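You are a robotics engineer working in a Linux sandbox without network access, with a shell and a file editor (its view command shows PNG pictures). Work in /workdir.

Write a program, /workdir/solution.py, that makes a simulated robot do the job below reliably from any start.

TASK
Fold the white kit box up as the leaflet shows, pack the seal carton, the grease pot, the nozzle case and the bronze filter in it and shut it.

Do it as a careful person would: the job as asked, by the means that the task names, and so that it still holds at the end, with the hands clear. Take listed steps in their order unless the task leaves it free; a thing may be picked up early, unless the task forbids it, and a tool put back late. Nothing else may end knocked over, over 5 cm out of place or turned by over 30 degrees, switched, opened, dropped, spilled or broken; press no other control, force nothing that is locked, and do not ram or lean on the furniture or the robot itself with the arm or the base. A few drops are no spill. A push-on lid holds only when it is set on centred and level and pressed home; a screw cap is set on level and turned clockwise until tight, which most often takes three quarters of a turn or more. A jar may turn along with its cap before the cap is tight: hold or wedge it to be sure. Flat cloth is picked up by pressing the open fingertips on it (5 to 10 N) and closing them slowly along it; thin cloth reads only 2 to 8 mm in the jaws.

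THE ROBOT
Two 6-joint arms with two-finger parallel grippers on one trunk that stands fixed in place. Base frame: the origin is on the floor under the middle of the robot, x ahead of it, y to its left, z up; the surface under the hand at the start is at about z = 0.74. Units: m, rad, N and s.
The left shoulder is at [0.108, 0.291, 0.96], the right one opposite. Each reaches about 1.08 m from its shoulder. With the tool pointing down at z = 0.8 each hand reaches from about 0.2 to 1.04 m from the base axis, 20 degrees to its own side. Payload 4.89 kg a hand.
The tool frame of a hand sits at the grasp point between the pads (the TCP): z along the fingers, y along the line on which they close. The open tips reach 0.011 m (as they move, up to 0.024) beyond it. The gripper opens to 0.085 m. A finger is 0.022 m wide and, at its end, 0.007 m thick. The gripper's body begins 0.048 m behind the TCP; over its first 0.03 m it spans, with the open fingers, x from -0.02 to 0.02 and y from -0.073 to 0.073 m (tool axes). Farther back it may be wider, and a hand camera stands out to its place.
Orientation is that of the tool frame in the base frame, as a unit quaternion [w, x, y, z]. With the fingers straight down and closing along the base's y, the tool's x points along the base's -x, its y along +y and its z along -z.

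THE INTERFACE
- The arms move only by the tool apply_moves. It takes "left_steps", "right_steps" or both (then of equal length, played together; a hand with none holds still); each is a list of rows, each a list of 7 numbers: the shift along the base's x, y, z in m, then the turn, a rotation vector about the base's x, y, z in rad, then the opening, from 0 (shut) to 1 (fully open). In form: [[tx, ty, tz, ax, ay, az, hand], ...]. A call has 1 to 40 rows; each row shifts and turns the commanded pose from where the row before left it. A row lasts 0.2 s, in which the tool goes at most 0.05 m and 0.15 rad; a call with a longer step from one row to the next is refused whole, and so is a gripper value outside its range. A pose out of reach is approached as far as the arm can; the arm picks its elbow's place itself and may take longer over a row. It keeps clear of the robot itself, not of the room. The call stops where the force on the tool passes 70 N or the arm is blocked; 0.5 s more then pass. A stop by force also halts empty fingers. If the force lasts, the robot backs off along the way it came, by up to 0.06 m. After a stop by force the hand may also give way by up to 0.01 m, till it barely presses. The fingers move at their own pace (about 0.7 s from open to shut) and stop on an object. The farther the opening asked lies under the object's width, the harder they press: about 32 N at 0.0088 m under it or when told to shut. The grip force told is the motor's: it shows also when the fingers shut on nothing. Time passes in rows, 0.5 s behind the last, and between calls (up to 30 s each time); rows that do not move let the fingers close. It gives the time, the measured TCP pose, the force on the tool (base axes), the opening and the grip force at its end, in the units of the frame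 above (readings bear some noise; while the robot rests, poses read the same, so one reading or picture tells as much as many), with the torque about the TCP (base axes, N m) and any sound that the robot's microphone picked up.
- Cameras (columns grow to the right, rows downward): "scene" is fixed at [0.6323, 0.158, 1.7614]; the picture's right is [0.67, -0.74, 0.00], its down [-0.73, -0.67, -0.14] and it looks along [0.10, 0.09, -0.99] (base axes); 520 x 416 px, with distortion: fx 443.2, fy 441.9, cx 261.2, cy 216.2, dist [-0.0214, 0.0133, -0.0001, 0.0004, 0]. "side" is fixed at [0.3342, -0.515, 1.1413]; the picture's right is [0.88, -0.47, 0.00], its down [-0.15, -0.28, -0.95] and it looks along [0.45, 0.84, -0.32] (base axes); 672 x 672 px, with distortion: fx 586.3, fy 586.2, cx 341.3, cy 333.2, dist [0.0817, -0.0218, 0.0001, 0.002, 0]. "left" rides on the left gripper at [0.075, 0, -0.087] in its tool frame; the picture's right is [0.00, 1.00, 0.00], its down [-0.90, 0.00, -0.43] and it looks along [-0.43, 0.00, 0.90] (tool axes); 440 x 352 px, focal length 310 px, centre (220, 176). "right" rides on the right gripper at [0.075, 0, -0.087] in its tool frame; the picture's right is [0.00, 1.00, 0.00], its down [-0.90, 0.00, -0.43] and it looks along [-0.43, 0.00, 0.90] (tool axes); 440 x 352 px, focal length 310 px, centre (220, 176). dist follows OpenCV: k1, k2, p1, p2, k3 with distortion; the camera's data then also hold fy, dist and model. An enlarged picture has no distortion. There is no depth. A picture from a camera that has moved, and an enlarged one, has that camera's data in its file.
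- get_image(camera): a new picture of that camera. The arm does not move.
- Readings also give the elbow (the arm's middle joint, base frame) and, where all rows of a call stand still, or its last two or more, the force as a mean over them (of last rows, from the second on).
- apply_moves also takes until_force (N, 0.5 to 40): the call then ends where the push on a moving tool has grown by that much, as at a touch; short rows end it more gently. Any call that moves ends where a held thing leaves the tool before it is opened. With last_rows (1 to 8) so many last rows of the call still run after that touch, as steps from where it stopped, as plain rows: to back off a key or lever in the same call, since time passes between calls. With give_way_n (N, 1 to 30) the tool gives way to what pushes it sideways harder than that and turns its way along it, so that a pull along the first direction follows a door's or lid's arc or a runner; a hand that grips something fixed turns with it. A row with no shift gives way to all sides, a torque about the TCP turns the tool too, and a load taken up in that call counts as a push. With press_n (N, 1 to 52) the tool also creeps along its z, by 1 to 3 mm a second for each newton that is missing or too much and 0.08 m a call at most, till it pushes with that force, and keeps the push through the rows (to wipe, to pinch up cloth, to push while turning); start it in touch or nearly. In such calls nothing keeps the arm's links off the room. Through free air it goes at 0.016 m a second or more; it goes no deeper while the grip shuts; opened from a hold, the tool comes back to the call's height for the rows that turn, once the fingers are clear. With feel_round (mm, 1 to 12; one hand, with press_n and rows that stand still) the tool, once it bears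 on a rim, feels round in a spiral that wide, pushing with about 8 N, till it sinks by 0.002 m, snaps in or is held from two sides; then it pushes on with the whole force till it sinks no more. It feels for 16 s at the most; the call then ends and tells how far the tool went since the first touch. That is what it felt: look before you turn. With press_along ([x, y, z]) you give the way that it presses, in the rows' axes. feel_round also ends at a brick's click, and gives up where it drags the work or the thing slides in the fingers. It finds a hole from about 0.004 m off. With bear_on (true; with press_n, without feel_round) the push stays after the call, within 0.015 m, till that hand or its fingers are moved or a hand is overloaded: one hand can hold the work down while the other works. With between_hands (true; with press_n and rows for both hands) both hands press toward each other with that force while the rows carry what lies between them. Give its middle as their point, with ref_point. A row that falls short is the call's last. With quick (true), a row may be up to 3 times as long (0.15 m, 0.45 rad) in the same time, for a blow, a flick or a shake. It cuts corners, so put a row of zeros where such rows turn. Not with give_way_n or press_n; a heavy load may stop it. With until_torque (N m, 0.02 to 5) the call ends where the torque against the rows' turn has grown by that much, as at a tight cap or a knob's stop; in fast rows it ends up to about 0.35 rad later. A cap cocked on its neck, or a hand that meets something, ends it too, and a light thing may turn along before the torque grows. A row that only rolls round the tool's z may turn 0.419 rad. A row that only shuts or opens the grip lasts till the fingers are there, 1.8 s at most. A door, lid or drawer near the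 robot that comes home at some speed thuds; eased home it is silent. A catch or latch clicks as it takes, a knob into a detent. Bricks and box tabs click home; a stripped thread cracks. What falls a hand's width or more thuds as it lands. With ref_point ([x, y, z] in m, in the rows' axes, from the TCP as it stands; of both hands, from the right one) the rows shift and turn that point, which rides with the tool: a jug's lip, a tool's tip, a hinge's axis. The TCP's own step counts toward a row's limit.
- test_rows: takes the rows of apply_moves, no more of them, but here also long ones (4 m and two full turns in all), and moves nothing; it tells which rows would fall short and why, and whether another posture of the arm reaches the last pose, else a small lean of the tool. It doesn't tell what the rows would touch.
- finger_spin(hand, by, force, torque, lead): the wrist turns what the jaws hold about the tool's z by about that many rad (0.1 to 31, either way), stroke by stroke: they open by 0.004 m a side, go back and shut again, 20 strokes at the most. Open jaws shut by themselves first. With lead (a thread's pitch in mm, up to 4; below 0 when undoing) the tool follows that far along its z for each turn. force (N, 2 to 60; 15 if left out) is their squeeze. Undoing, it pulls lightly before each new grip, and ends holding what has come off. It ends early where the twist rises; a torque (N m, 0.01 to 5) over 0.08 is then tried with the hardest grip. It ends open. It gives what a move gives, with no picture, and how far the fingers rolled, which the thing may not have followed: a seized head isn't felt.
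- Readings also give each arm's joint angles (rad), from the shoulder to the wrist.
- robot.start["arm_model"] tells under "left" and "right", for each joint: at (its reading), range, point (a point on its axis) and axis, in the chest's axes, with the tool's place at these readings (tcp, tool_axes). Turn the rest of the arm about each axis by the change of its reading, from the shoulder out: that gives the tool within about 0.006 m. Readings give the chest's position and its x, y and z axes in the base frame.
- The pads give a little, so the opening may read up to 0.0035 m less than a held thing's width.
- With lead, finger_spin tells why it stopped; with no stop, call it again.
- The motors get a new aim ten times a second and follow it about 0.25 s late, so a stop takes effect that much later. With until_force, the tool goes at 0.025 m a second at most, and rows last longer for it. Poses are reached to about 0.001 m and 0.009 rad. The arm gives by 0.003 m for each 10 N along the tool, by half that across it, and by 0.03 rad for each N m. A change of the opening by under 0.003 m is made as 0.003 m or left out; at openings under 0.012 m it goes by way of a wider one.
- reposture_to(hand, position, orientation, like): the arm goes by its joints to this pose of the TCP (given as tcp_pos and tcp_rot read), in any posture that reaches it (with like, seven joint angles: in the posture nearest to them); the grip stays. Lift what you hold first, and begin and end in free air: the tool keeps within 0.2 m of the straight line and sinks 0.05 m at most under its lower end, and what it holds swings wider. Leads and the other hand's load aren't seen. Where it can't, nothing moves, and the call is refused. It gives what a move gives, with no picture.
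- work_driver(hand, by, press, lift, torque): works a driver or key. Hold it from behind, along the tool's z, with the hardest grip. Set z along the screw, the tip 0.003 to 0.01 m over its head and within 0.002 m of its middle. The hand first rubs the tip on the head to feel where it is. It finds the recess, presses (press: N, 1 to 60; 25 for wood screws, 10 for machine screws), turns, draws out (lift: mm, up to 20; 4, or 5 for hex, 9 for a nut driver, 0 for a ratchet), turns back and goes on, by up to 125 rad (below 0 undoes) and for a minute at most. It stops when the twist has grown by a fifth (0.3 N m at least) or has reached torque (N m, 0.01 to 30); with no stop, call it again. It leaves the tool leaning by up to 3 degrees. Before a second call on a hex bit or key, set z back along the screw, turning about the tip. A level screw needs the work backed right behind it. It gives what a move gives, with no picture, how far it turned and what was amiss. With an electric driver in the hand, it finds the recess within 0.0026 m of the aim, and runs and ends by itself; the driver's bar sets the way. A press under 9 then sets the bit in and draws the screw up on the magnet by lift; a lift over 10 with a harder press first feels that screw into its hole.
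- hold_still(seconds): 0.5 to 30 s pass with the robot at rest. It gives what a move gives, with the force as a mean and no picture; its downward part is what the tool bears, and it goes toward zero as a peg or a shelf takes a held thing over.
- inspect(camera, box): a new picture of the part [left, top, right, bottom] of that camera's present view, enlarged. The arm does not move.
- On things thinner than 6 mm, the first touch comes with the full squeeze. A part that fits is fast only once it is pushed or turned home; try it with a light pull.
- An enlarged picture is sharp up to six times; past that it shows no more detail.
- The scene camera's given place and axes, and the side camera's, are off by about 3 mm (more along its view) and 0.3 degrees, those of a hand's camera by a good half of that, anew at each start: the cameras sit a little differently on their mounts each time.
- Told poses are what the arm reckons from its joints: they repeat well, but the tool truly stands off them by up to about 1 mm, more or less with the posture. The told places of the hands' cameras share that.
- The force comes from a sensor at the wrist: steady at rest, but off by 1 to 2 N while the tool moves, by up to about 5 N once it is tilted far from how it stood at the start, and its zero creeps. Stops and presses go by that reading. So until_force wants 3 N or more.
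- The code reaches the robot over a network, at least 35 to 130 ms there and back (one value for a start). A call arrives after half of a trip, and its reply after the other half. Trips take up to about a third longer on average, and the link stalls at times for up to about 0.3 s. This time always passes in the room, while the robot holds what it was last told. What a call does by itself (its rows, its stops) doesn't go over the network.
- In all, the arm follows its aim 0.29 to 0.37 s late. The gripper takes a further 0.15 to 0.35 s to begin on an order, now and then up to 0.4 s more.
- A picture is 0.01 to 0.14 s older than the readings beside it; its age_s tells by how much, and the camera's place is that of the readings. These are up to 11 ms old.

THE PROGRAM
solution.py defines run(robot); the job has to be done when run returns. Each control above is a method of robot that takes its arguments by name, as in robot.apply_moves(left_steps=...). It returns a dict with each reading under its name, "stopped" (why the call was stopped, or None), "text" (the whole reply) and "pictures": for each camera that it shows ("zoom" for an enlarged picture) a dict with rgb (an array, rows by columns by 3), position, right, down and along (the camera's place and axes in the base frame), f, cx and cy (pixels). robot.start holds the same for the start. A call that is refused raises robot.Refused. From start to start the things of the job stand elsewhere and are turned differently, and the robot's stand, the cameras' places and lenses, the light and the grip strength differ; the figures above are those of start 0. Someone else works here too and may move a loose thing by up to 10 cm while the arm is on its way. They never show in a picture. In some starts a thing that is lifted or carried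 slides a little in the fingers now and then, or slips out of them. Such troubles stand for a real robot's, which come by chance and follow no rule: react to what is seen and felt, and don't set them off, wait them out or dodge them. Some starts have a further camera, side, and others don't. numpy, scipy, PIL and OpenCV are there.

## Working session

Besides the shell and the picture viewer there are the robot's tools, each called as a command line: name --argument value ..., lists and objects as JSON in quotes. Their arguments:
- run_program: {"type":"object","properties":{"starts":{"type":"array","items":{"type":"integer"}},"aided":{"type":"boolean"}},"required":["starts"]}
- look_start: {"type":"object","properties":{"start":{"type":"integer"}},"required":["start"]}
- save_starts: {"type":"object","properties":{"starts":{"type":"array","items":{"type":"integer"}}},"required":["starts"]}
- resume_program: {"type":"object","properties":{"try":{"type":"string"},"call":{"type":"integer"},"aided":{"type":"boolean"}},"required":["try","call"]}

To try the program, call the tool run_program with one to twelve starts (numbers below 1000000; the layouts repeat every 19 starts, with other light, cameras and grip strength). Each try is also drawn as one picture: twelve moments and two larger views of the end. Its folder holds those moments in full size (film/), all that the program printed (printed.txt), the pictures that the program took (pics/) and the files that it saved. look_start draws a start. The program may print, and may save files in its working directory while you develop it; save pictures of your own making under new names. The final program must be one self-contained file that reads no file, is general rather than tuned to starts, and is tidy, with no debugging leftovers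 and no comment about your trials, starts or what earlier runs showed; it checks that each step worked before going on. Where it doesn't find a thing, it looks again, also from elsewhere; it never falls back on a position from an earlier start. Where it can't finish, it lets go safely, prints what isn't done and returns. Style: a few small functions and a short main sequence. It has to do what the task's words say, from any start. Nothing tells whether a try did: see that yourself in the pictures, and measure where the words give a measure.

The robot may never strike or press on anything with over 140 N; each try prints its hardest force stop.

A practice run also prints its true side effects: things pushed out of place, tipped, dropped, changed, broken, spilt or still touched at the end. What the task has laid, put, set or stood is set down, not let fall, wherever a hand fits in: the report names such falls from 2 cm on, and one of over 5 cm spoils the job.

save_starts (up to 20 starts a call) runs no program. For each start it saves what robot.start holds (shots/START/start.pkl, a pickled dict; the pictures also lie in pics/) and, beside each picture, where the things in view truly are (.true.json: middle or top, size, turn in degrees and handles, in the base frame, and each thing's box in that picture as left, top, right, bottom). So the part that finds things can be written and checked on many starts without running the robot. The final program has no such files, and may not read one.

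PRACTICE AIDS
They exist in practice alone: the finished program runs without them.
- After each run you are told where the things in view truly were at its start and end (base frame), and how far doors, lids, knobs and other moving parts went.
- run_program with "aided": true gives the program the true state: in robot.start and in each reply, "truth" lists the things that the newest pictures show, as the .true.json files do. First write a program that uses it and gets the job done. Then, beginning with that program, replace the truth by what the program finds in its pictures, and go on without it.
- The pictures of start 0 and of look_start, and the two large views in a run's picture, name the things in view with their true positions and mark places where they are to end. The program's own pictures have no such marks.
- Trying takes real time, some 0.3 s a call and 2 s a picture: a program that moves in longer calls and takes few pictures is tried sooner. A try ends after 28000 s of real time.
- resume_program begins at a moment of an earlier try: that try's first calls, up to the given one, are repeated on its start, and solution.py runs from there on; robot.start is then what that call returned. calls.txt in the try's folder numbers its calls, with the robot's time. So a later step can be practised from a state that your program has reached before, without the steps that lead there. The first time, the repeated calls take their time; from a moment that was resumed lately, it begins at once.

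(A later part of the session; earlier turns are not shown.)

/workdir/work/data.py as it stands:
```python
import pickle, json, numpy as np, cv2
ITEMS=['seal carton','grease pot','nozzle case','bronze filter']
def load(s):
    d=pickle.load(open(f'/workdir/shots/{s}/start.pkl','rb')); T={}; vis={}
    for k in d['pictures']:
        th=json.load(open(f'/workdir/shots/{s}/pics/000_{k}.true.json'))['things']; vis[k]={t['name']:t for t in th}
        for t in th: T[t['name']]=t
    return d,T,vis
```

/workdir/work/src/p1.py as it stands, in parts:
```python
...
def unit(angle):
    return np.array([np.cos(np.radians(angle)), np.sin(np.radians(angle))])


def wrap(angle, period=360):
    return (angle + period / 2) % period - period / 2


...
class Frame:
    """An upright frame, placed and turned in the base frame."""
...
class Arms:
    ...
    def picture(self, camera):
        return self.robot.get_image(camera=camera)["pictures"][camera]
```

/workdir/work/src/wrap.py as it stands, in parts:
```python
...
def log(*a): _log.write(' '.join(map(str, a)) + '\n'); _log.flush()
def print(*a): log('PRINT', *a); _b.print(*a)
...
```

run_program --starts '[19,22,26,30,32,35]' --aided true

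```text
start 19: the program ran to its end; ended at 32 s after 19 calls; force stops 0; side effects: none; picture: runs/051_start19/film.png
truly, at the start (base frame, m): white kit box middle [0.767, 0.197, 0.741], turned -105.0 degrees; seal carton middle [0.62, 0.364, 0.749], turned 58.0 degrees; white kit box inside top [0.769, 0.197, 0.743], turned -105.0 degrees; grease pot middle [0.652, 0.436, 0.75], turned 3.0 degrees; nozzle case middle [0.678, 0.017, 0.749], turned -26.0 degrees; bronze filter middle [0.843, 0.004, 0.751], turned 7.0 degrees; green primer bottle middle [0.603, -0.132, 0.777], turned 22.0 degrees; blue flush bottle middle [0.603, -0.074, 0.782], turned 22.0 degrees; yellow oil bottle middle [0.603, -0.19, 0.779], turned 22.0 degrees; purple threadlocker bottle middle [0.603, -0.248, 0.775], turned 22.0 degrees; red sealant bottle middle [0.603, -0.306, 0.775], turned 22.0 degrees; black caddy middle [0.785, -0.19, 0.753], turned 0.0 degrees; white kit box right front ear middle [0.649, 0.118, 0.741], turned to -0.0 degrees (shut 90.0, open 0.0); white kit box right side middle [0.739, 0.093, 0.741], turned to 0.0 degrees (shut 90.0, open 0.0); white kit box inner wall middle [0.632, 0.234, 0.741], turned to 0.0 degrees (shut 90.0, open 0.0); white kit box left front ear middle [0.706, 0.326, 0.741], turned to -0.0 degrees (shut 90.0, open 0.0)
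truly, at the end (base frame, m): white kit box middle [0.767, 0.197, 0.741], turned -105.0 degrees; seal carton middle [0.62, 0.364, 0.749], turned 58.0 degrees; white kit box inside top [0.769, 0.197, 0.743], turned -105.0 degrees; grease pot middle [0.652, 0.436, 0.75], turned 3.0 degrees; nozzle case middle [0.678, 0.017, 0.749], turned -26.0 degrees; bronze filter middle [0.843, 0.004, 0.751], turned 7.0 degrees; white kit box right back ear middle [0.826, 0.07, 0.741], turned to 0.0 degrees (shut 90.0, open 0.0); white kit box right side middle [0.739, 0.093, 0.741], turned to 0.0 degrees (shut 90.0, open 0.0); white kit box right lid wing middle [0.914, 0.056, 0.741], turned to 0.0 degrees (shut 90.0, open 0.0); white kit box right front ear middle [0.649, 0.118, 0.741], turned to -0.0 degrees (shut 90.0, open 0.0); white kit box back wall middle [0.855, 0.174, 0.741], turned to -0.0 degrees (shut 90.0, open 0.0); blue flush bottle middle [0.603, -0.074, 0.782], turned 22.0 degrees; white kit box lid middle [0.937, 0.151, 0.741], turned to -0.0 degrees (shut 90.0, open 0.0); white kit box front wall middle [0.679, 0.221, 0.741], turned to -0.0 degrees (shut 90.0, open 0.0); white kit box wall top middle [0.656, 0.228, 0.741], turned to -0.0 degrees (shut 90.0, open 0.0); black caddy middle [0.785, -0.19, 0.753], turned 0.0 degrees
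truly, parts that move: white kit box right front ear turns from 90 (shut) to 0 (open) degrees: -0 at the start, -0 to -0 on the way, -0 at the end; white kit box right side turns from 90 (shut) to 0 (open) degrees: 0 at the start, 0 to 0 on the way, 0 at the end; white kit box inner wall turns from 90 (shut) to 0 (open) degrees: 0 at the start, 0 to 0 on the way, 0 at the end; white kit box left front ear turns from 90 (shut) to 0 (open) degrees: -0 at the start, -0 to -0 on the way, -0 at the end; white kit box wall top turns from 90 (shut) to 0 (open) degrees: -0 at the start, -0 to -0 on the way, -0 at the end; white kit box front wall turns from 90 (shut) to 0 (open) degrees: -0 at the start, -0 to -0 on the way, -0 at the end; white kit box right back ear turns from 90 (shut) to 0 (open) degrees: 0 at the start, 0 to 0 on the way, 0 at the end; white kit box left side turns from 90 (shut) to 0 (open) degrees: 0 at the start, 0 to 0 on the way, 0 at the end
~~~~~~~~~~~^^^^^
  File "solution.py", line 166, in dev
    view(*(('left', c[0], c[1], 250, 90) if c[1] > 150 else ('right', c[0], c[1], 250, 270)))
    ~~~~^^^^^^^^^^^^^^^^^^^^^^^^^^^^^^^^^^^^^^^^^^^^^^^^^^^^^^^^^^^^^^^^^^^^^^^^^^^^^^^^^^^^^
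  File "solution.py", line 157, in view
    A.move({**REST, hand: W.tip(x, y, h, cam, -25, beside=(75, 0)) - [0, 0, 0, 0, 0, 0, 0]} if 0 else {**REST, hand: W.tip(*(np.array([x, y]) - 21 * unit(cam)), h - 132, cam, -25)})
    ~~~~~~^^^^^^^^^^^^^^^^^^^^^^^^^^^^^^^^^^^^^^^^^^^^^^^^^^^^^^^^^^^^^^^^^^^^^^^^^^^^^^^^^^^^^^^^^^^^^^^^^^^^^^^^^^^^^^^^^^^^^^^^^^^^^^^^^^^^^^^^^^^^^^^^^^^^^^^^^^^^^^^^^^^^^^^^^^^
  File "solution.py", line 137, in move
    require(not short, "a pose is out of reach")
    ~~~~~~~^^^^^^^^^^^^^^^^^^^^^^^^^^^^^^^^^^^^^
  File "solution.py", line 21, in require
    raise Setback(complaint)
<run_path>.Setback: a pose is out of reach

start 22: the program ran to its end; ended at 31 s after 20 calls; force stops 0; side effects: none; picture: runs/051_start22/film.png
truly, at the start (base frame, m): white kit box middle [0.559, 0.115, 0.741], turned -75.0 degrees; seal carton middle [0.511, 0.366, 0.749], turned 91.0 degrees; white kit box inside top [0.561, 0.116, 0.743], turned -75.0 degrees; grease pot middle [0.409, 0.296, 0.75], turned -128.0 degrees; nozzle case middle [0.596, -0.065, 0.749], turned -88.0 degrees; bronze filter middle [0.529, -0.059, 0.751], turned 28.0 degrees; black caddy middle [0.585, -0.24, 0.753], turned 0.0 degrees; white kit box right side middle [0.587, 0.011, 0.741], turned to 0.0 degrees (shut 90.0, open 0.0); blue flush bottle middle [0.403, -0.124, 0.782], turned 22.0 degrees; green primer bottle middle [0.403, -0.182, 0.777], turned 22.0 degrees; white kit box right back ear middle [0.674, 0.034, 0.741], turned to 0.0 degrees (shut 90.0, open 0.0); white kit box right front ear middle [0.497, -0.012, 0.741], turned to -0.0 degrees (shut 90.0, open 0.0); yellow oil bottle middle [0.403, -0.24, 0.779], turned 22.0 degrees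; white kit box right lid wing middle [0.757, 0.066, 0.741], turned to 0.0 degrees (shut 90.0, open 0.0); white kit box left side middle [0.532, 0.22, 0.741], turned to 0.0 degrees (shut 90.0, open 0.0); white kit box left back ear middle [0.62, 0.243, 0.741], turned to 0.0 degrees (shut 90.0, open 0.0)
truly, at the end (base frame, m): white kit box middle [0.559, 0.115, 0.741], turned -75.0 degrees; seal carton middle [0.511, 0.366, 0.749], turned 91.0 degrees; white kit box inside top [0.561, 0.116, 0.743], turned -75.0 degrees; grease pot middle [0.409, 0.296, 0.75], turned -128.0 degrees; nozzle case middle [0.596, -0.065, 0.749], turned -88.0 degrees; bronze filter middle [0.529, -0.059, 0.751], turned 28.0 degrees; white kit box right front ear middle [0.497, -0.012, 0.741], turned to -0.0 degrees (shut 90.0, open 0.0); white kit box right side middle [0.587, 0.011, 0.741], turned to 0.0 degrees (shut 90.0, open 0.0); blue flush bottle middle [0.403, -0.124, 0.782], turned 22.0 degrees; white kit box front wall middle [0.472, 0.093, 0.741], turned to -0.0 degrees (shut 90.0, open 0.0); white kit box wall top middle [0.448, 0.086, 0.741], turned to -0.0 degrees (shut 90.0, open 0.0); white kit box inner wall middle [0.424, 0.08, 0.741], turned to 0.0 degrees (shut 90.0, open 0.0); white kit box right back ear middle [0.674, 0.034, 0.741], turned to 0.0 degrees (shut 90.0, open 0.0); green primer bottle middle [0.403, -0.182, 0.777], turned 22.0 degrees; white kit box back wall middle [0.647, 0.138, 0.741], turned to -0.0 degrees (shut 90.0, open 0.0); black caddy middle [0.585, -0.24, 0.753], turned 0.0 degrees
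truly, parts that move: white kit box right side turns from 90 (shut) to 0 (open) degrees: 0 at the start, 0 to 0 on the way, 0 at the end; white kit box right back ear turns from 90 (shut) to 0 (open) degrees: 0 at the start, 0 to 0 on the way, 0 at the end; white kit box right front ear turns from 90 (shut) to 0 (open) degrees: -0 at the start, -0 to -0 on the way, -0 at the end; white kit box right lid wing turns from 90 (shut) to 0 (open) degrees: 0 at the start, 0 to 0 on the way, 0 at the end; white kit box left side turns from 90 (shut) to 0 (open) degrees: 0 at the start, 0 to 0 on the way, 0 at the end; white kit box left back ear turns from 90 (shut) to 0 (open) degrees: 0 at the start, 0 to 0 on the way, 0 at the end; white kit box left front ear turns from 90 (shut) to 0 (open) degrees: -0 at the start, -0 to -0 on the way, -0 at the end; white kit box inner wall turns from 90 (shut) to 0 (open) degrees: 0 at the start, 0 to 0 on the way, 0 at the end

start 26: the program ran to its end; ended at 33 s after 20 calls; force stops 0; side effects: none; picture: runs/051_start26/film.png
truly, at the start (base frame, m): white kit box middle [0.647, 0.076, 0.741], turned -101.0 degrees; seal carton middle [0.645, 0.393, 0.749], turned -2.0 degrees; white kit box inside top [0.649, 0.076, 0.743], turned -101.0 degrees; grease pot middle [0.7, 0.288, 0.75], turned 132.0 degrees; nozzle case middle [0.506, -0.065, 0.749], turned -21.0 degrees; bronze filter middle [0.76, -0.071, 0.753], turned 65.0 degrees; blue flush bottle middle [0.503, -0.124, 0.782], turned 22.0 degrees; green primer bottle middle [0.503, -0.182, 0.777], turned 22.0 degrees; yellow oil bottle middle [0.503, -0.24, 0.779], turned 22.0 degrees; white kit box left front ear middle [0.577, 0.2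, 0.741], turned to 0.0 degrees (shut 90.0, open 0.0); white kit box right front ear middle [0.535, -0.012, 0.741], turned to -0.0 degrees (shut 90.0, open 0.0); white kit box right side middle [0.626, -0.03, 0.741], turned to 0.0 degrees (shut 90.0, open 0.0); purple threadlocker bottle middle [0.503, -0.298, 0.775], turned 22.0 degrees; black caddy middle [0.685, -0.24, 0.753], turned 0.0 degrees; white kit box left side middle [0.668, 0.182, 0.741], turned to 0.0 degrees (shut 90.0, open 0.0); white kit box right back ear middle [0.714, -0.048, 0.742], turned to 0.0 degrees (shut 90.0, open 0.0)
truly, at the end (base frame, m): white kit box middle [0.647, 0.076, 0.741], turned -101.0 degrees; seal carton middle [0.645, 0.393, 0.749], turned -2.0 degrees; white kit box inside top [0.649, 0.076, 0.743], turned -101.0 degrees; grease pot middle [0.7, 0.288, 0.75], turned 132.0 degrees; nozzle case middle [0.506, -0.065, 0.749], turned -21.0 degrees; bronze filter middle [0.76, -0.071, 0.753], turned 65.0 degrees; white kit box right lid wing middle [0.803, -0.055, 0.741], turned to -0.0 degrees (shut 90.0, open 0.0); white kit box right back ear middle [0.714, -0.048, 0.742], turned to 0.0 degrees (shut 90.0, open 0.0); white kit box lid middle [0.82, 0.041, 0.742], turned to 0.0 degrees (shut 90.0, open 0.0); white kit box back wall middle [0.736, 0.058, 0.741], turned to -0.0 degrees (shut 90.0, open 0.0); white kit box right side middle [0.626, -0.03, 0.741], turned to 0.0 degrees (shut 90.0, open 0.0); white kit box lid flap middle [0.9, 0.025, 0.742], turned to -0.0 degrees (shut 90.0, open 0.0); white kit box left lid wing middle [0.842, 0.137, 0.742], turned to 0.0 degrees (shut 90.0, open 0.0); white kit box left back ear middle [0.757, 0.164, 0.741], turned to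 0.0 degrees (shut 90.0, open 0.0); black caddy middle [0.685, -0.24, 0.753], turned 0.0 degrees; white kit box right front ear middle [0.535, -0.012, 0.741], turned to -0.0 degrees (shut 90.0, open 0.0)
truly, parts that move: white kit box left front ear turns from 90 (shut) to 0 (open) degrees: 0 at the start, 0 to 0 on the way, 0 at the end; white kit box right front ear turns from 90 (shut) to 0 (open) degrees: -0 at the start, -0 to -0 on the way, -0 at the end; white kit box right side turns from 90 (shut) to 0 (open) degrees: 0 at the start, 0 to 0 on the way, 0 at the end; white kit box left side turns from 90 (shut) to 0 (open) degrees: 0 at the start, 0 to 0 on the way, 0 at the end; white kit box right back ear turns from 90 (shut) to 0 (open) degrees: 0 at the start, 0 to 0 on the way, 0 at the end; white kit box inner wall turns from 90 (shut) to 0 (open) degrees: 0 at the start, 0 to 0 on the way, 0 at the end; white kit box back wall turns from 90 (shut) to 0 (open) degrees: -0 at the start, -0 to -0 on the way, -0 at the end; white kit box front wall turns from 90 (shut) to 0 (open) degrees: -0 at the start, -0 to -0 on the way, -0 at the end

start 30: the program ran to its end; ended at 31 s after 20 calls; force stops 0; side effects: none; picture: runs/051_start30/film.png
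truly, at the start (base frame, m): white kit box middle [0.597, 0.115, 0.741], turned -112.0 degrees; seal carton middle [0.728, 0.293, 0.749], turned -79.0 degrees; white kit box inside top [0.598, 0.114, 0.743], turned -112.0 degrees; grease pot middle [0.54, 0.336, 0.75], turned 171.0 degrees; nozzle case middle [0.592, -0.083, 0.749], turned 5.0 degrees; bronze filter middle [0.717, -0.048, 0.754], turned -162.0 degrees; blue flush bottle middle [0.503, -0.124, 0.782], turned 22.0 degrees; green primer bottle middle [0.503, -0.182, 0.777], turned 22.0 degrees; white kit box right side middle [0.557, 0.014, 0.741], turned to 0.0 degrees (shut 90.0, open 0.0); white kit box right back ear middle [0.64, -0.019, 0.742], turned to 0.0 degrees (shut 90.0, open 0.0); yellow oil bottle middle [0.503, -0.24, 0.779], turned 22.0 degrees; white kit box right front ear middle [0.47, 0.049, 0.741], turned to -0.0 degrees (shut 90.0, open 0.0); black caddy middle [0.685, -0.24, 0.753], turned 0.0 degrees; white kit box right lid wing middle [0.727, -0.042, 0.741], turned to -0.0 degrees (shut 90.0, open 0.0); purple threadlocker bottle middle [0.503, -0.298, 0.775], turned 22.0 degrees; white kit box back wall middle [0.681, 0.081, 0.741], turned to -0.0 degrees (shut 90.0, open 0.0)
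truly, at the end (base frame, m): white kit box middle [0.597, 0.115, 0.741], turned -112.0 degrees; seal carton middle [0.728, 0.293, 0.749], turned -79.0 degrees; white kit box inside top [0.598, 0.114, 0.743], turned -112.0 degrees; grease pot middle [0.54, 0.336, 0.75], turned 171.0 degrees; nozzle case middle [0.592, -0.083, 0.749], turned 5.0 degrees; bronze filter middle [0.717, -0.048, 0.754], turned -162.0 degrees; white kit box right lid wing middle [0.727, -0.042, 0.741], turned to -0.0 degrees (shut 90.0, open 0.0); white kit box right back ear middle [0.64, -0.019, 0.742], turned to 0.0 degrees (shut 90.0, open 0.0); white kit box lid middle [0.76, 0.05, 0.741], turned to 0.0 degrees (shut 90.0, open 0.0); white kit box back wall middle [0.681, 0.081, 0.741], turned to -0.0 degrees (shut 90.0, open 0.0); white kit box lid flap middle [0.836, 0.02, 0.741], turned to 0.0 degrees (shut 90.0, open 0.0); white kit box right side middle [0.557, 0.014, 0.741], turned to 0.0 degrees (shut 90.0, open 0.0); white kit box left lid wing middle [0.799, 0.14, 0.741], turned to 0.0 degrees (shut 90.0, open 0.0); white kit box left back ear middle [0.72, 0.182, 0.741], turned to 0.0 degrees (shut 90.0, open 0.0); blue flush bottle middle [0.503, -0.124, 0.782], turned 22.0 degrees; black caddy middle [0.685, -0.24, 0.753], turned 0.0 degrees
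truly, parts that move: white kit box right side turns from 90 (shut) to 0 (open) degrees: 0 at the start, 0 to 0 on the way, 0 at the end; white kit box right back ear turns from 90 (shut) to 0 (open) degrees: 0 at the start, 0 to 0 on the way, 0 at the end; white kit box right front ear turns from 90 (shut) to 0 (open) degrees: -0 at the start, -0 to -0 on the way, -0 at the end; white kit box right lid wing turns from 90 (shut) to 0 (open) degrees: -0 at the start, -0 to -0 on the way, -0 at the end; white kit box back wall turns from 90 (shut) to 0 (open) degrees: -0 at the start, -0 to -0 on the way, -0 at the end; white kit box left front ear turns from 90 (shut) to 0 (open) degrees: -0 at the start, -0 to -0 on the way, -0 at the end; white kit box inner wall turns from 90 (shut) to 0 (open) degrees: -0 at the start, -0 to -0 on the way, -0 at the end; white kit box wall top turns from 90 (shut) to 0 (open) degrees: -0 at the start, -0 to -0 on the way, -0 at the end

start 32: the program ran to its end; ended at 33 s after 20 calls; force stops 0; side effects: none; picture: runs/051_start32/film.png
truly, at the start (base frame, m): white kit box middle [0.837, 0.146, 0.742], turned 71.0 degrees; seal carton middle [0.692, 0.394, 0.749], turned 32.0 degrees; white kit box inside top [0.835, 0.147, 0.743], turned 71.0 degrees; grease pot middle [0.901, 0.353, 0.75], turned 134.0 degrees; nozzle case middle [0.683, -0.038, 0.749], turned 120.0 degrees; bronze filter middle [0.792, -0.012, 0.751], turned 145.0 degrees; blue flush bottle middle [0.603, -0.124, 0.782], turned 22.0 degrees; green primer bottle middle [0.603, -0.182, 0.777], turned 22.0 degrees; yellow oil bottle middle [0.603, -0.24, 0.779], turned 22.0 degrees; purple threadlocker bottle middle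 [0.603, -0.298, 0.775], turned 22.0 degrees; white kit box left lid wing middle [0.636, 0.112, 0.741], turned to 0.0 degrees (shut 90.0, open 0.0); white kit box left back ear middle [0.717, 0.074, 0.742], turned to 0.0 degrees (shut 90.0, open 0.0); black caddy middle [0.785, -0.24, 0.753], turned 0.0 degrees; white kit box lid flap middle [0.594, 0.23, 0.741], turned to 0.0 degrees (shut 90.0, open 0.0); red sealant bottle middle [0.603, -0.356, 0.775], turned 22.0 degrees; white kit box left side middle [0.802, 0.044, 0.742], turned to -0.0 degrees (shut 90.0, open 0.0)
truly, at the end (base frame, m): white kit box middle [0.837, 0.146, 0.742], turned 71.0 degrees; seal carton middle [0.692, 0.394, 0.749], turned 32.0 degrees; white kit box inside top [0.835, 0.147, 0.743], turned 71.0 degrees; grease pot middle [0.901, 0.353, 0.75], turned 134.0 degrees; nozzle case middle [0.683, -0.038, 0.749], turned 120.0 degrees; bronze filter middle [0.792, -0.012, 0.751], turned 145.0 degrees; white kit box left side middle [0.802, 0.044, 0.742], turned to -0.0 degrees (shut 90.0, open 0.0); white kit box left back ear middle [0.717, 0.074, 0.742], turned to 0.0 degrees (shut 90.0, open 0.0); white kit box left front ear middle [0.89, 0.014, 0.742], turned to -0.0 degrees (shut 90.0, open 0.0); white kit box back wall middle [0.751, 0.176, 0.742], turned to -0.0 degrees (shut 90.0, open 0.0); white kit box front wall middle [0.923, 0.117, 0.742], turned to -0.0 degrees (shut 90.0, open 0.0); white kit box left lid wing middle [0.636, 0.112, 0.741], turned to 0.0 degrees (shut 90.0, open 0.0); white kit box wall top middle [0.946, 0.109, 0.742], turned to 0.0 degrees (shut 90.0, open 0.0); white kit box inner wall middle [0.97, 0.101, 0.742], turned to 0.0 degrees (shut 90.0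, open 0.0); blue flush bottle middle [0.603, -0.124, 0.782], turned 22.0 degrees; white kit box lid middle [0.67, 0.204, 0.741], turned to 0.0 degrees (shut 90.0, open 0.0)
truly, parts that move: white kit box left lid wing turns from 90 (shut) to 0 (open) degrees: 0 at the start, 0 to 0 on the way, 0 at the end; white kit box left back ear turns from 90 (shut) to 0 (open) degrees: 0 at the start, 0 to 0 on the way, 0 at the end; white kit box lid flap turns from 90 (shut) to 0 (open) degrees: 0 at the start, 0 to 0 on the way, 0 at the end; white kit box left side turns from 90 (shut) to 0 (open) degrees: -0 at the start, -0 to -0 on the way, -0 at the end; white kit box right lid wing turns from 90 (shut) to 0 (open) degrees: 0 at the start, 0 to 0 on the way, 0 at the end; white kit box lid turns from 90 (shut) to 0 (open) degrees: 0 at the start, 0 to 0 on the way, 0 at the end; white kit box back wall turns from 90 (shut) to 0 (open) degrees: -0 at the start, -0 to -0 on the way, -0 at the end; white kit box left front ear turns from 90 (shut) to 0 (open) degrees: -0 at the start, -0 to -0 on the way, -0 at the end

start 35: the program ran to its end; ended at 32 s after 19 calls; force stops 0; side effects: none; picture: runs/051_start35/film.png
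truly, at the start (base frame, m): white kit box middle [0.658, 0.165, 0.741], turned -81.0 degrees; seal carton middle [0.609, 0.364, 0.749], turned 140.0 degrees; white kit box inside top [0.659, 0.165, 0.743], turned -81.0 degrees; grease pot middle [0.787, 0.354, 0.75], turned 123.0 degrees; nozzle case middle [0.74, -0.039, 0.749], turned -138.0 degrees; bronze filter middle [0.874, -0.071, 0.751], turned 142.0 degrees; blue flush bottle middle [0.603, -0.124, 0.782], turned 22.0 degrees; green primer bottle middle [0.603, -0.182, 0.777], turned 22.0 degrees; yellow oil bottle middle [0.603, -0.24, 0.779], turned 22.0 degrees; white kit box right front ear middle [0.583, 0.043, 0.741], turned to -0.0 degrees (shut 90.0, open 0.0); purple threadlocker bottle middle [0.603, -0.298, 0.775], turned 22.0 degrees; white kit box right side middle [0.675, 0.058, 0.741], turned to 0.0 degrees (shut 90.0, open 0.0); white kit box left side middle [0.64, 0.271, 0.741], turned to 0.0 degrees (shut 90.0, open 0.0); black caddy middle [0.785, -0.24, 0.753], turned 0.0 degrees; red sealant bottle middle [0.603, -0.356, 0.775], turned 22.0 degrees; white kit box left front ear middle [0.548, 0.256, 0.741], turned to -0.0 degrees (shut 90.0, open 0.0)
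truly, at the end (base frame, m): white kit box middle [0.658, 0.165, 0.741], turned -81.0 degrees; seal carton middle [0.609, 0.364, 0.749], turned 140.0 degrees; white kit box inside top [0.659, 0.165, 0.743], turned -81.0 degrees; grease pot middle [0.787, 0.354, 0.75], turned 123.0 degrees; nozzle case middle [0.74, -0.039, 0.749], turned -138.0 degrees; bronze filter middle [0.874, -0.071, 0.751], turned 142.0 degrees; white kit box right back ear middle [0.764, 0.073, 0.741], turned to 0.0 degrees (shut 90.0, open 0.0); white kit box right lid wing middle [0.85, 0.097, 0.741], turned to 0.0 degrees (shut 90.0, open 0.0); white kit box right side middle [0.675, 0.058, 0.741], turned to 0.0 degrees (shut 90.0, open 0.0); black caddy middle [0.785, -0.24, 0.753], turned 0.0 degrees; white kit box lid middle [0.831, 0.193, 0.741], turned to -0.0 degrees (shut 90.0, open 0.0); white kit box back wall middle [0.747, 0.179, 0.741], turned to -0.0 degrees (shut 90.0, open 0.0); blue flush bottle middle [0.603, -0.124, 0.782], turned 22.0 degrees; white kit box lid flap middle [0.911, 0.206, 0.741], turned to 0.0 degrees (shut 90.0, open 0.0); white kit box right front ear middle [0.583, 0.043, 0.741], turned to -0.0 degrees (shut 90.0, open 0.0); white kit box left front ear middle [0.548, 0.256, 0.741], turned to -0.0 degrees (shut 90.0, open 0.0)
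truly, parts that move: white kit box right front ear turns from 90 (shut) to 0 (open) degrees: -0 at the start, -0 to -0 on the way, -0 at the end; white kit box right side turns from 90 (shut) to 0 (open) degrees: 0 at the start, 0 to 0 on the way, 0 at the end; white kit box left side turns from 90 (shut) to 0 (open) degrees: 0 at the start, 0 to 0 on the way, 0 at the end; white kit box left front ear turns from 90 (shut) to 0 (open) degrees: -0 at the start, -0 to -0 on the way, -0 at the end; white kit box inner wall turns from 90 (shut) to 0 (open) degrees: -0 at the start, -0 to -0 on the way, -0 at the end; white kit box wall top turns from 90 (shut) to 0 (open) degrees: -0 at the start, -0 to -0 on the way, -0 at the end; white kit box front wall turns from 90 (shut) to 0 (open) degrees: -0 at the start, -0 to -0 on the way, -0 at the end; white kit box right back ear turns from 90 (shut) to 0 (open) degrees: 0 at the start, 0 to 0 on the way, 0 at the end
~~~~~~~~~~~^^^^^
  File "solution.py", line 166, in dev
    view(*(('left', c[0], c[1], 250, 90) if c[1] > 150 else ('right', c[0], c[1], 250, 270)))
    ~~~~^^^^^^^^^^^^^^^^^^^^^^^^^^^^^^^^^^^^^^^^^^^^^^^^^^^^^^^^^^^^^^^^^^^^^^^^^^^^^^^^^^^^^
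  File "solution.py", line 157, in view
    A.move({**REST, hand: W.tip(x, y, h, cam, -25, beside=(75, 0)) - [0, 0, 0, 0, 0, 0, 0]} if 0 else {**REST, hand: W.tip(*(np.array([x, y]) - 21 * unit(cam)), h - 132, cam, -25)})
    ~~~~~~^^^^^^^^^^^^^^^^^^^^^^^^^^^^^^^^^^^^^^^^^^^^^^^^^^^^^^^^^^^^^^^^^^^^^^^^^^^^^^^^^^^^^^^^^^^^^^^^^^^^^^^^^^^^^^^^^^^^^^^^^^^^^^^^^^^^^^^^^^^^^^^^^^^^^^^^^^^^^^^^^^^^^^^^^^^
  File "solution.py", line 137, in move
    require(not short, "a pose is out of reach")
    ~~~~~~~^^^^^^^^^^^^^^^^^^^^^^^^^^^^^^^^^^^^^
  File "solution.py", line 21, in require
    raise Setback(complaint)
<run_path>.Setback: a pose is out of reach
```

```bash
cd /workdir/work; cat > pv.py <<'E'
import pickle,sys,glob,cv2,numpy as np
def pics(run): return pickle.load(open(glob.glob(f'/workdir/runs/{run}*/pics.pkl')[0],'rb'))
if __name__=='__main__':
    w=int(sys.argv[1]); ims=[]
    for a in sys.argv[2:]:
        run,idx=a.split(':'); P=pics(run)
        for i in (map(int,idx.split(',')) if idx else range(len(P))):
            if i>=len(P): continue
            im=cv2.resize(P[i][3]['rgb'],(w,w*4//5),interpolation=cv2.INTER_AREA).copy(); cv2.putText(im,f'{run[-2:]}:{i}',(3,14),0,.5,(255,255,0)); ims.append(im)
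    n=max(1,1600//w)
    while len(ims)%n and len(ims)>n: ims.append(ims[0]*0)
    cv2.imwrite('/workdir/work/a.png',np.vstack([np.hstack(ims[i:i+n]) for i in range(0,len(ims),n)])[...,::-1])
E
python3 pv.py 320 051_start26:0,1,2,3,4,5,6,7,8,9 051_start32:0,1,2,3,4,5,6,7,8,9
```

```text
(no output)
```

View /workdir/work/a.png

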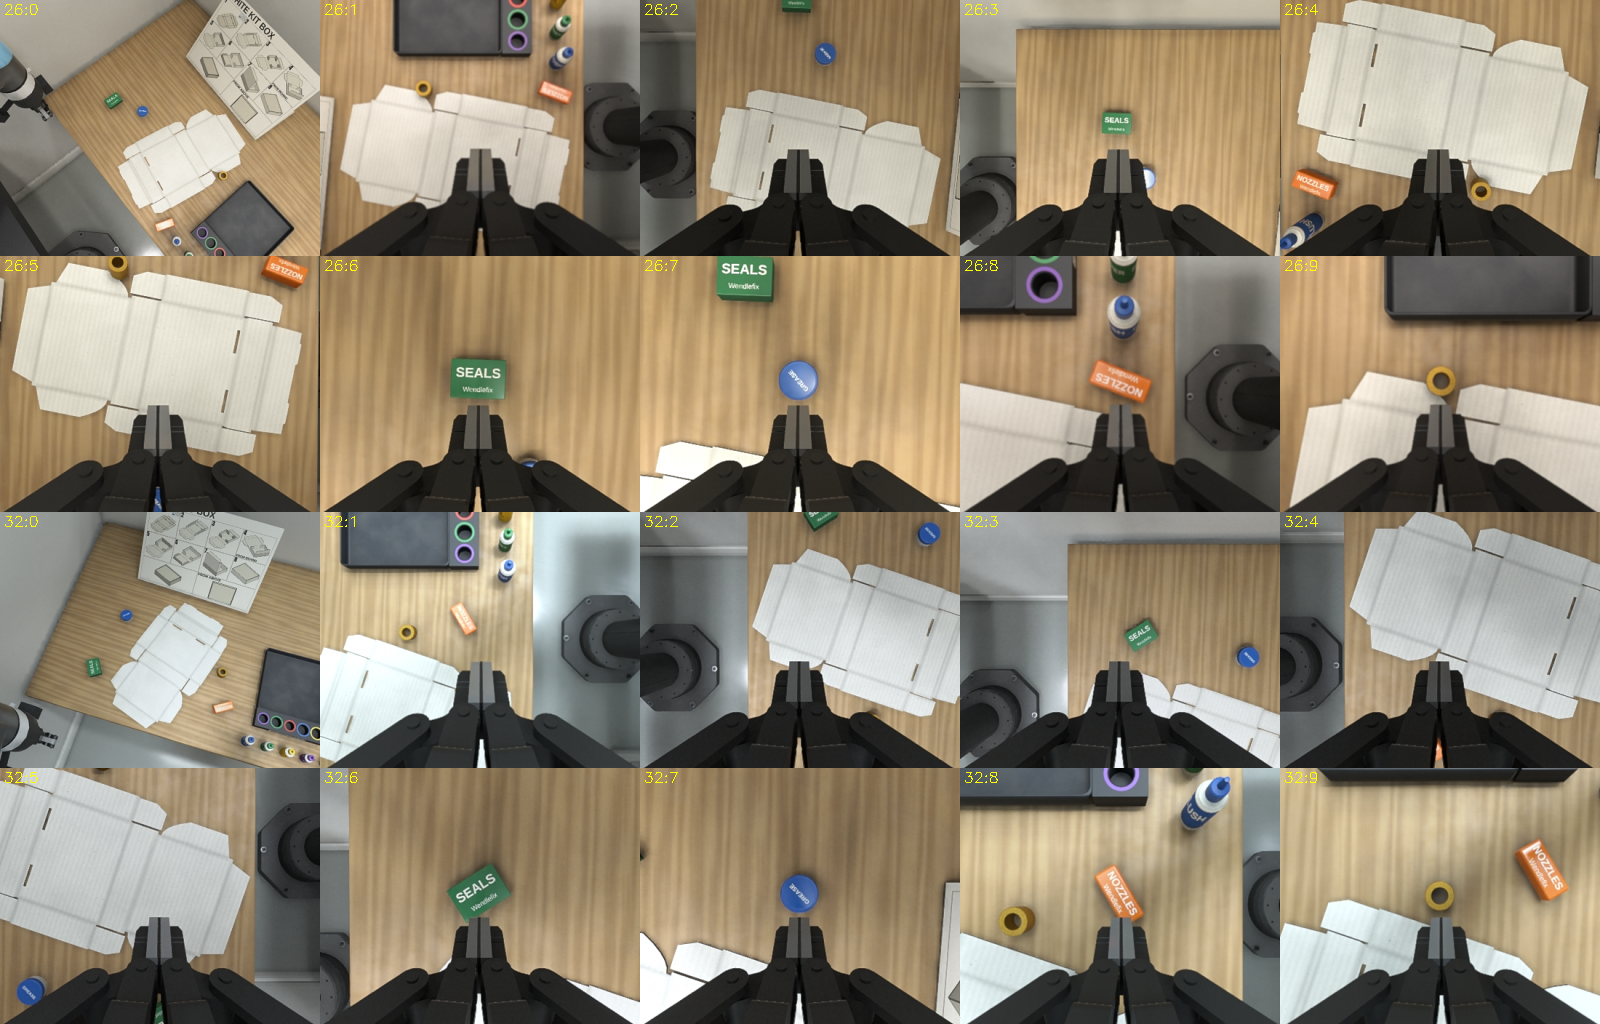

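```bash
cd /workdir/work/src && cat > p2a.py <<'E'
# ---------------------------------------------------------------- pictures

def seen_from_above(picture, xs, ys, z):
    """The picture's colours at the points xs (rows) by ys (columns) of the level z; NaN off the picture."""
    points = np.dstack([*np.meshgrid(xs, ys, indexing="ij"), np.full((len(xs), len(ys)), z)])
    axes = np.transpose([picture[name] for name in ("right", "down", "along")])
    u, v, depth = np.moveaxis((points / 1000 - picture["position"]) @ axes, 2, 0)
    u, v = u / np.maximum(depth, 1e-3), v / np.maximum(depth, 1e-3)
    k1, k2, p1, p2, k3 = picture.get("dist", [0] * 5)
    r2 = np.minimum(u * u + v * v, 1)
    swell = 1 + r2 * (k1 + r2 * (k2 + r2 * k3))
    column = picture["cx"] + picture["f"] * (u * swell + 2 * p1 * u * v + p2 * (r2 + 2 * u * u))
    row = picture["cy"] + picture.get("fy", picture["f"]) * (v * swell + 2 * p2 * u * v + p1 * (r2 + 2 * v * v))
    return cv2.remap(np.float32(picture["rgb"]), np.float32(column - 0.5), np.float32(row - 0.5),
                     cv2.INTER_LINEAR, borderValue=(np.nan,) * 3)


E
cd ..; cat > stats.py <<'E'
exec(open('src/p1.py').read()+open('src/p2a.py').read())
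from pv import pics
from data import *
sets=[]
for r in (19,22,26,30,32,35):
    P=pics(f'051_start{r}'); T={}
    for p in P: T.update(p[4])
    sets+=[(p[3],p[4],p[2]) for p in P]
for s in range(19):
    d,T,vis=load(s); sets+=[(d['pictures'][k],vis[k],k) for k in ('scene','left','right')]
W=520; out=[np.zeros((W,W,3),np.uint8)+40 for _ in range(3)]
col={'seal carton':(0,255,0),'grease pot':(255,120,0),'nozzle case':(0,100,255),'bronze filter':(0,255,255),'wood':(60,110,150),'card':(255,255,255)}
rng=np.random.default_rng(0); pts=[]
for pic,T,k in sets:
    L=np.log(np.float32(pic['rgb'])+4).reshape(-1,3); m=(L[:,2]-L[:,0]<-.25)&(L.mean(1)>4); wood=np.median(L[m],0)
    def add(n,v,N=40):
        v=v[np.isfinite(v[:,0])]
        if len(v): l=np.log(v[rng.integers(0,len(v),N)]+4)-wood; pts.extend((n,k=='scene',x[2]-x[0],x[1]-(x[0]+x[2])/2,x.mean()) for x in l)
    add('wood',np.exp(L[m])-4,30)
    for n in ITEMS+['white kit box']:
        if n not in T: continue
        t=T[n]; c=np.array(t['centre'])*1000; xs=np.arange(-35,36.); v=seen_from_above(pic,xs+c[0],xs+c[1],t['foot_top_z'][1]*1000)
        X,Y=np.meshgrid(xs,xs,indexing='ij'); u=unit(t['yaw']); a=X*u[0]+Y*u[1]; b=-X*u[1]+Y*u[0]; r=np.hypot(X,Y)
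        m={'seal carton':(abs(a)<22)&(abs(b)<14),'grease pot':r<14,'nozzle case':(abs(a)<26)&(abs(b)<8),'bronze filter':(r>10)&(r<12.5),'white kit box':r<30}[n]
        add(n if n in ITEMS else 'card',v[m])
rng.shuffle(pts)
for n,sc,a,g,l in pts:
    cv2.circle(out[int(sc)],(int(220+a*130),int(330-g*400)),1,col[n],-1)
    if not sc: cv2.circle(out[2],(int(220+a*130),int(200-l*150)),1,col[n],-1)
for o in out:
    for a in (-1,-.5,0,.5,1,1.5): cv2.line(o,(int(220+a*130),W-10),(int(220+a*130),W),(255,255,255)); cv2.putText(o,str(a),(int(210+a*130),W-14),0,.4,(255,255,255))
for o in out[:2]:
    for g in (-.4,-.2,0,.2,.4,.6): cv2.putText(o,str(g)+' -',(2,int(334-g*400)),0,.4,(255,255,255))
for l in (-1.5,-1,-.5,0,.5,1): cv2.putText(out[2],str(l)+' -',(2,int(204-l*150)),0,.4,(255,255,255))
cv2.imwrite('a.png',np.hstack(out))
E
python3 stats.py
```

```text
(no output)
```

View /workdir/work/a.png

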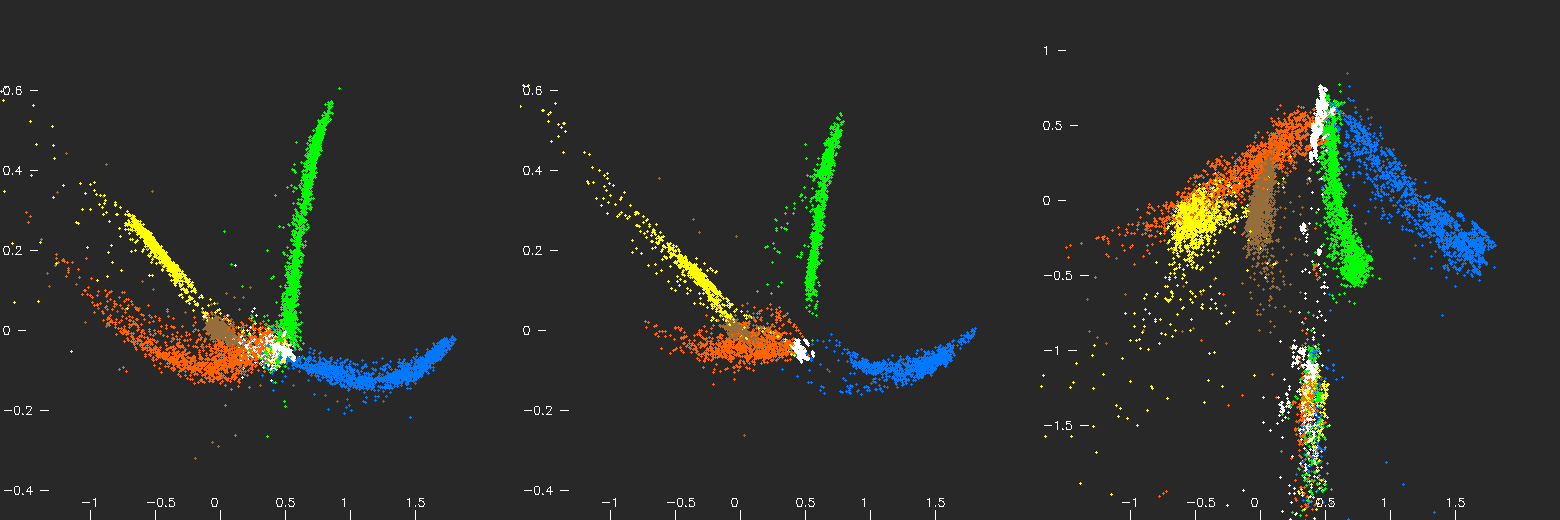

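```bash
cd /workdir/work/src && cat > p2b.py <<'E'
def ramp(value, low, high):
    return np.nan_to_num(np.clip((value - low) / (high - low), 0, 1))


def materials(picture, xs, ys, z):
    """Maps, from 0 to 1, of the wood, the card and each part's colour. The wood sets the white balance."""
    pixels = np.float32(picture["rgb"][::3, ::3]).reshape(-1, 3)
    pixels = pixels[(pixels[:, 2] < 0.78 * pixels[:, 0]) & (pixels.mean(axis=1) > 50)]
    gain = WOOD / np.median(pixels, axis=0) if len(pixels) else 1
    r, g, b = np.moveaxis(seen_from_above(picture, xs, ys, z) * gain + 4, 2, 0)
    cool, lit = np.log(b / r) + 0.54, ramp(r + g + b, 150, 220)
    orange = ramp(r - g - 0.44 * (r - b), 4, 12) * ramp(r - b, 15, 35) * ramp(g - b, 0, 12)
    bronze = ramp(-cool, 0.12, 0.25) * (1 - orange) * ramp(r - g, 5, 15)
    green, blue = ramp(g - np.maximum(r, b), 4, 14), ramp(b - np.maximum(r, g), 10, 25)
    plain = 1 - np.max([orange, bronze, green, blue], axis=0)
    return {"wood": ramp(-cool, -0.34, -0.14) * lit * plain,
            "card": ramp(cool, 0.14, 0.34) * ramp(r + g + b, 330, 420) * plain,
            "orange": orange, "bronze": bronze, "green": green, "blue": blue}


def outline(part, heading, grown=0):
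    """A part's shape as a kernel of 1 mm cells."""
    x, y = np.mgrid[-45:46, -45:46]
    along, across = np.abs([x * c + y * s for c, s in (unit(heading), unit(heading + 90))])
    if part.length == part.width:
        return np.float32(np.hypot(x, y) <= part.width / 2 + grown)
    return np.float32((along <= part.length / 2 + grown) & (across <= part.width / 2 + grown))


def average(image, kernel):
    return cv2.filter2D(np.float32(image), -1, kernel / kernel.sum(), borderType=cv2.BORDER_CONSTANT)


def spot_part(part, picture, near, span, table):
    """The best match for a part within span of a place: (score, frame)."""
    xs, ys = (np.arange(c - span - 45, c + span + 45.0) for c in near[:2])
    seen = materials(picture, xs, ys, table + part.shows_at)
    colour, ground = seen[part.colour], seen["wood"] + seen["card"]
    if not part.bore:
        colour = cv2.morphologyEx(colour, cv2.MORPH_CLOSE, np.ones((7, 7)))
    best = 0, None
    for heading in range(0, 180 if part.length > part.width else 1, 5):
        body = outline(part, heading)
        core = outline(part, heading, (part.bore - part.width) / 2) if part.bore else 0
        around = outline(part, heading, 9) - outline(part, heading, 2)
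        score = average(colour, body - core) * (1 + average(ground - colour, around)) / 2
        i, j = np.unravel_index(score.argmax(), score.shape)
        if score[i, j] > best[0]:
            best = score[i, j], Frame(xs[i], ys[j], table, heading)
    return best


E
cat > p2c.py <<'E'
from collections import namedtuple
WOOD = np.float32([190, 155, 108])
Part = namedtuple("Part", "name colour length width bore shows_at berth")
PARTS = [Part("seal carton", "green", 56, 40, 0, 9, (-14, 38)), Part("grease pot", "blue", 38, 38, 0, 17, (38, 38)),
         Part("nozzle case", "orange", 62, 26, 0, 9, (-12, -38)), Part("bronze filter", "bronze", 29, 29, 16, 13, (42, -38))]
E
cd ..; cat > t_items.py <<'E'
exec(''.join(open(f'src/{n}.py').read() for n in ('p1','p2c','p2a','p2b')))
from pv import pics
from data import *
from multiprocessing import Pool
cv2.setNumThreads(1)
sets=[]
for r in (19,22,26,30,32,35):
    P=pics(f'051_start{r}'); T={}
    for p in P: T.update(p[4])
    sets+=[(f'{r}:{i}',p[3],T,p[2]) for i,p in enumerate(P)]
for s in range(19):
    d,T,vis=load(s); sets+=[(f'{s}{k[0]}',d['pictures'][k],T,k) for k in ('scene','left','right')]
def one(a):
    tag,pic,T,k=a; out=[]
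    for part in PARTS:
        c=np.array(T[part.name]['centre'])*1000
        v=seen_from_above(pic,c[0]+np.arange(-25,26.,5),c[1]+np.arange(-25,26.,5),755); vis=np.isfinite(v).all() and (v.sum(2)<170).mean()<.06
        s,f=spot_part(part,pic,(650,100),400,740)
        e=np.linalg.norm(f.origin[:2]-c[:2]) if f else 999
        s2,f2=spot_part(part,pic,c,5,740)
        out.append((tag,k,part.name,vis,s,e,s2,wrap(f.heading-T[part.name]['yaw'],180) if f and part.length>part.width else 0,f.origin[:2] if f else None))
    return out
R=sum(Pool(2).map(one,sets),[])
for part in PARTS:
  for sc in (0,1):
    r=[x for x in R if x[2]==part.name and (x[1]=='scene')==sc]
    ok=[x for x in r if x[3] and x[5]<20]; bad=sorted([x for x in r if x[5]>=20],key=lambda x:-x[4])
    print(part.name,'scene' if sc else 'hand','n',len(ok),'low',[(x[0],round(float(x[4]),2)) for x in sorted(ok,key=lambda x:x[4])[:4]],'err %.1f max %.1f'%(np.mean([x[5] for x in ok]),max(x[5] for x in ok)),'yaw max %.0f'%max(abs(x[7]) for x in ok))
    print('    false',[(x[0],round(float(x[4]),2),'VIS %.2f'%x[6] if x[3] else '',x[8].astype(int).tolist() if x[8] is not None else 0) for x in bad[:4]],'missed',[(x[0],round(float(x[6]),2)) for x in bad if x[3]])
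E
time python3 t_items.py
```

```text
seal carton hand n 21 low [('30:6', 0.89), ('4l', 0.9), ('22:6', 0.91), ('19:6', 0.92)] err 1.8 max 5.7 yaw max 3
    false [('19:5', 0.62, '', [619, 187]), ('35:5', 0.47, '', [626, 108]), ('22:1', 0.4, '', [384, -193]), ('30:8', 0.37, '', [490, -190])] missed []
seal carton scene n 21 low [('18s', 0.92), ('1s', 0.94), ('32:0', 0.96), ('15s', 0.96)] err 5.0 max 10.4 yaw max 3
    false [] missed []
grease pot hand n 36 low [('13l', 0.85), ('8l', 0.86), ('5l', 0.86), ('16l', 0.88)] err 2.6 max 6.0 yaw max 0
    false [('35:8', 0.53, '', [601, -126]), ('22:9', 0.51, '', [401, -124]), ('30:8', 0.36, '', [474, -138]), ('32:8', 0.35, '', [575, -142])] missed []
grease pot scene n 24 low [('9s', 0.89), ('32:0', 0.91), ('35:0', 0.92), ('12s', 0.93)] err 4.8 max 10.0 yaw max 0
    false [('14s', 0.38, 'VIS 0.38', [523, 481])] missed [('14s', 0.38)]
nozzle case hand n 33 low [('35:1', 0.23), ('8r', 0.58), ('18r', 0.61), ('1r', 0.66)] err 2.2 max 6.1 yaw max 4
    false [('19:5', 0.24, '', [676, 38]), ('19:2', 0.06, '', [720, 33]), ('35:2', 0.05, '', [764, 12]), ('22:5', 0.04, '', [599, 0])] missed []
nozzle case scene n 20 low [('10s', 0.29), ('7s', 0.32), ('1s', 0.32), ('13s', 0.34)] err 6.5 max 14.8 yaw max 30
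    false [('19:0', 0.57, 'VIS 0.23', [594, -310]), ('16s', 0.33, 'VIS 0.32', [720, -36]), ('4s', 0.31, '', [585, 7]), ('9s', 0.16, '', [714, -18])] missed [('19:0', 0.23), ('16s', 0.32)]
bronze filter hand n 19 low [('13r', 0.73), ('35:1', 0.74), ('35:8', 0.74), ('19:2', 0.76)] err 2.9 max 7.6 yaw max 0
    false [('4r', 0.81, '', [553, -240]), ('1r', 0.76, '', [553, -239]), ('16r', 0.74, '', [605, -241]), ('32:2', 0.19, '', [799, 7])] missed []
bronze filter scene n 22 low [('1s', 0.55), ('35:0', 0.8), ('8s', 0.8), ('11s', 0.83)] err 5.1 max 11.0 yaw max 0
    false [('5s', 0.79, 'VIS 0.76', [505, -181])] missed [('5s', 0.76)]
real	7m30.368s
user	13m58.542s
sys	0m17.585s
```

```bash
cd /workdir/work; cat > t_v.py <<'E'
exec(''.join(open(f'src/{n}.py').read() for n in ('p1','p2c','p2a','p2b')))
from pv import pics
from data import *
def get(tag):
    if ':' in tag:
        r,i=tag.split(':'); P=pics(f'051_start{r}'); T={}
        for p in P: T.update(p[4])
        return P[int(i)][3],T
    d,T,vis=load(int(tag[:-1])); return d['pictures'][{'s':'scene','l':'left','r':'right'}[tag[-1]]],T
rows=[[],[]]
for tag,n,col in [('35:1',2,'orange'),('8r',2,'orange'),('10s',2,'orange'),('19:0',2,'orange'),('4r',(553,-240),'bronze'),('1r',(553,-239),'bronze'),('5s',(505,-181),'bronze'),('13r',3,'bronze'),('35:1',3,'bronze'),('35:8',3,'bronze')]:
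    pic,T=get(tag); c=np.array(T[ITEMS[n]]['centre'])*1000 if isinstance(n,int) else n
    xs,ys=c[0]+np.arange(-50,50,.64),c[1]+np.arange(-50,50,.64)
    v=seen_from_above(pic,xs,ys,753); rows[0].append(np.nan_to_num(v).astype(np.uint8)); m=materials(pic,xs,ys,753)
    rows[1].append((np.dstack([m[col],m['wood']*.5,m['card']])*255).astype(np.uint8))
    px=np.float32(pic["rgb"][::3, ::3]).reshape(-1, 3); px=px[(px[:, 2] < 0.78 * px[:, 0]) & (px.mean(axis=1) > 50)]; w=np.median(px,0)
    k=m[col][50:106,50:106]>.5
    print(tag,'wood',w,'item',np.median(v[50:106,50:106][k]*WOOD/w,0).round(),'centre',np.mean(v[70:86,70:86],(0,1)).round())
cv2.imwrite('a.png',np.vstack([np.hstack(r) for r in rows])[...,::-1])
E
python3 t_v.py
```

```text
35:1 wood [216. 177. 126.] item [165.  95.  50.] centre [251. 235. 201.]
8r wood [187. 148. 100.] item [229. 138.  80.] centre [253. 244. 219.]
10s wood [204. 162. 117.] item [180. 119.  67.] centre [250. 216. 162.]
19:0 wood [227. 181. 128.] item [149.  98.  56.] centre [254. 249. 215.]
4r wood [196. 167. 125.] item [113.  81.  14.] centre [114.  84.  13.]
1r wood [162. 137.  96.] item [107.  75.  12.] centre [90. 64.  6.]
5s wood [171. 146. 100.] item [109.  79.  21.] centre [100.  74.  11.]
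13r wood [215. 175. 121.] item [132.  97.  38.] centre [119.  85.  27.]
35:1 wood [216. 177. 126.] item [125.  87.  36.] centre [161. 126.  61.]
35:8 wood [194. 159. 111.] item [146.  95.  34.] centre [161. 124.  59.]
```

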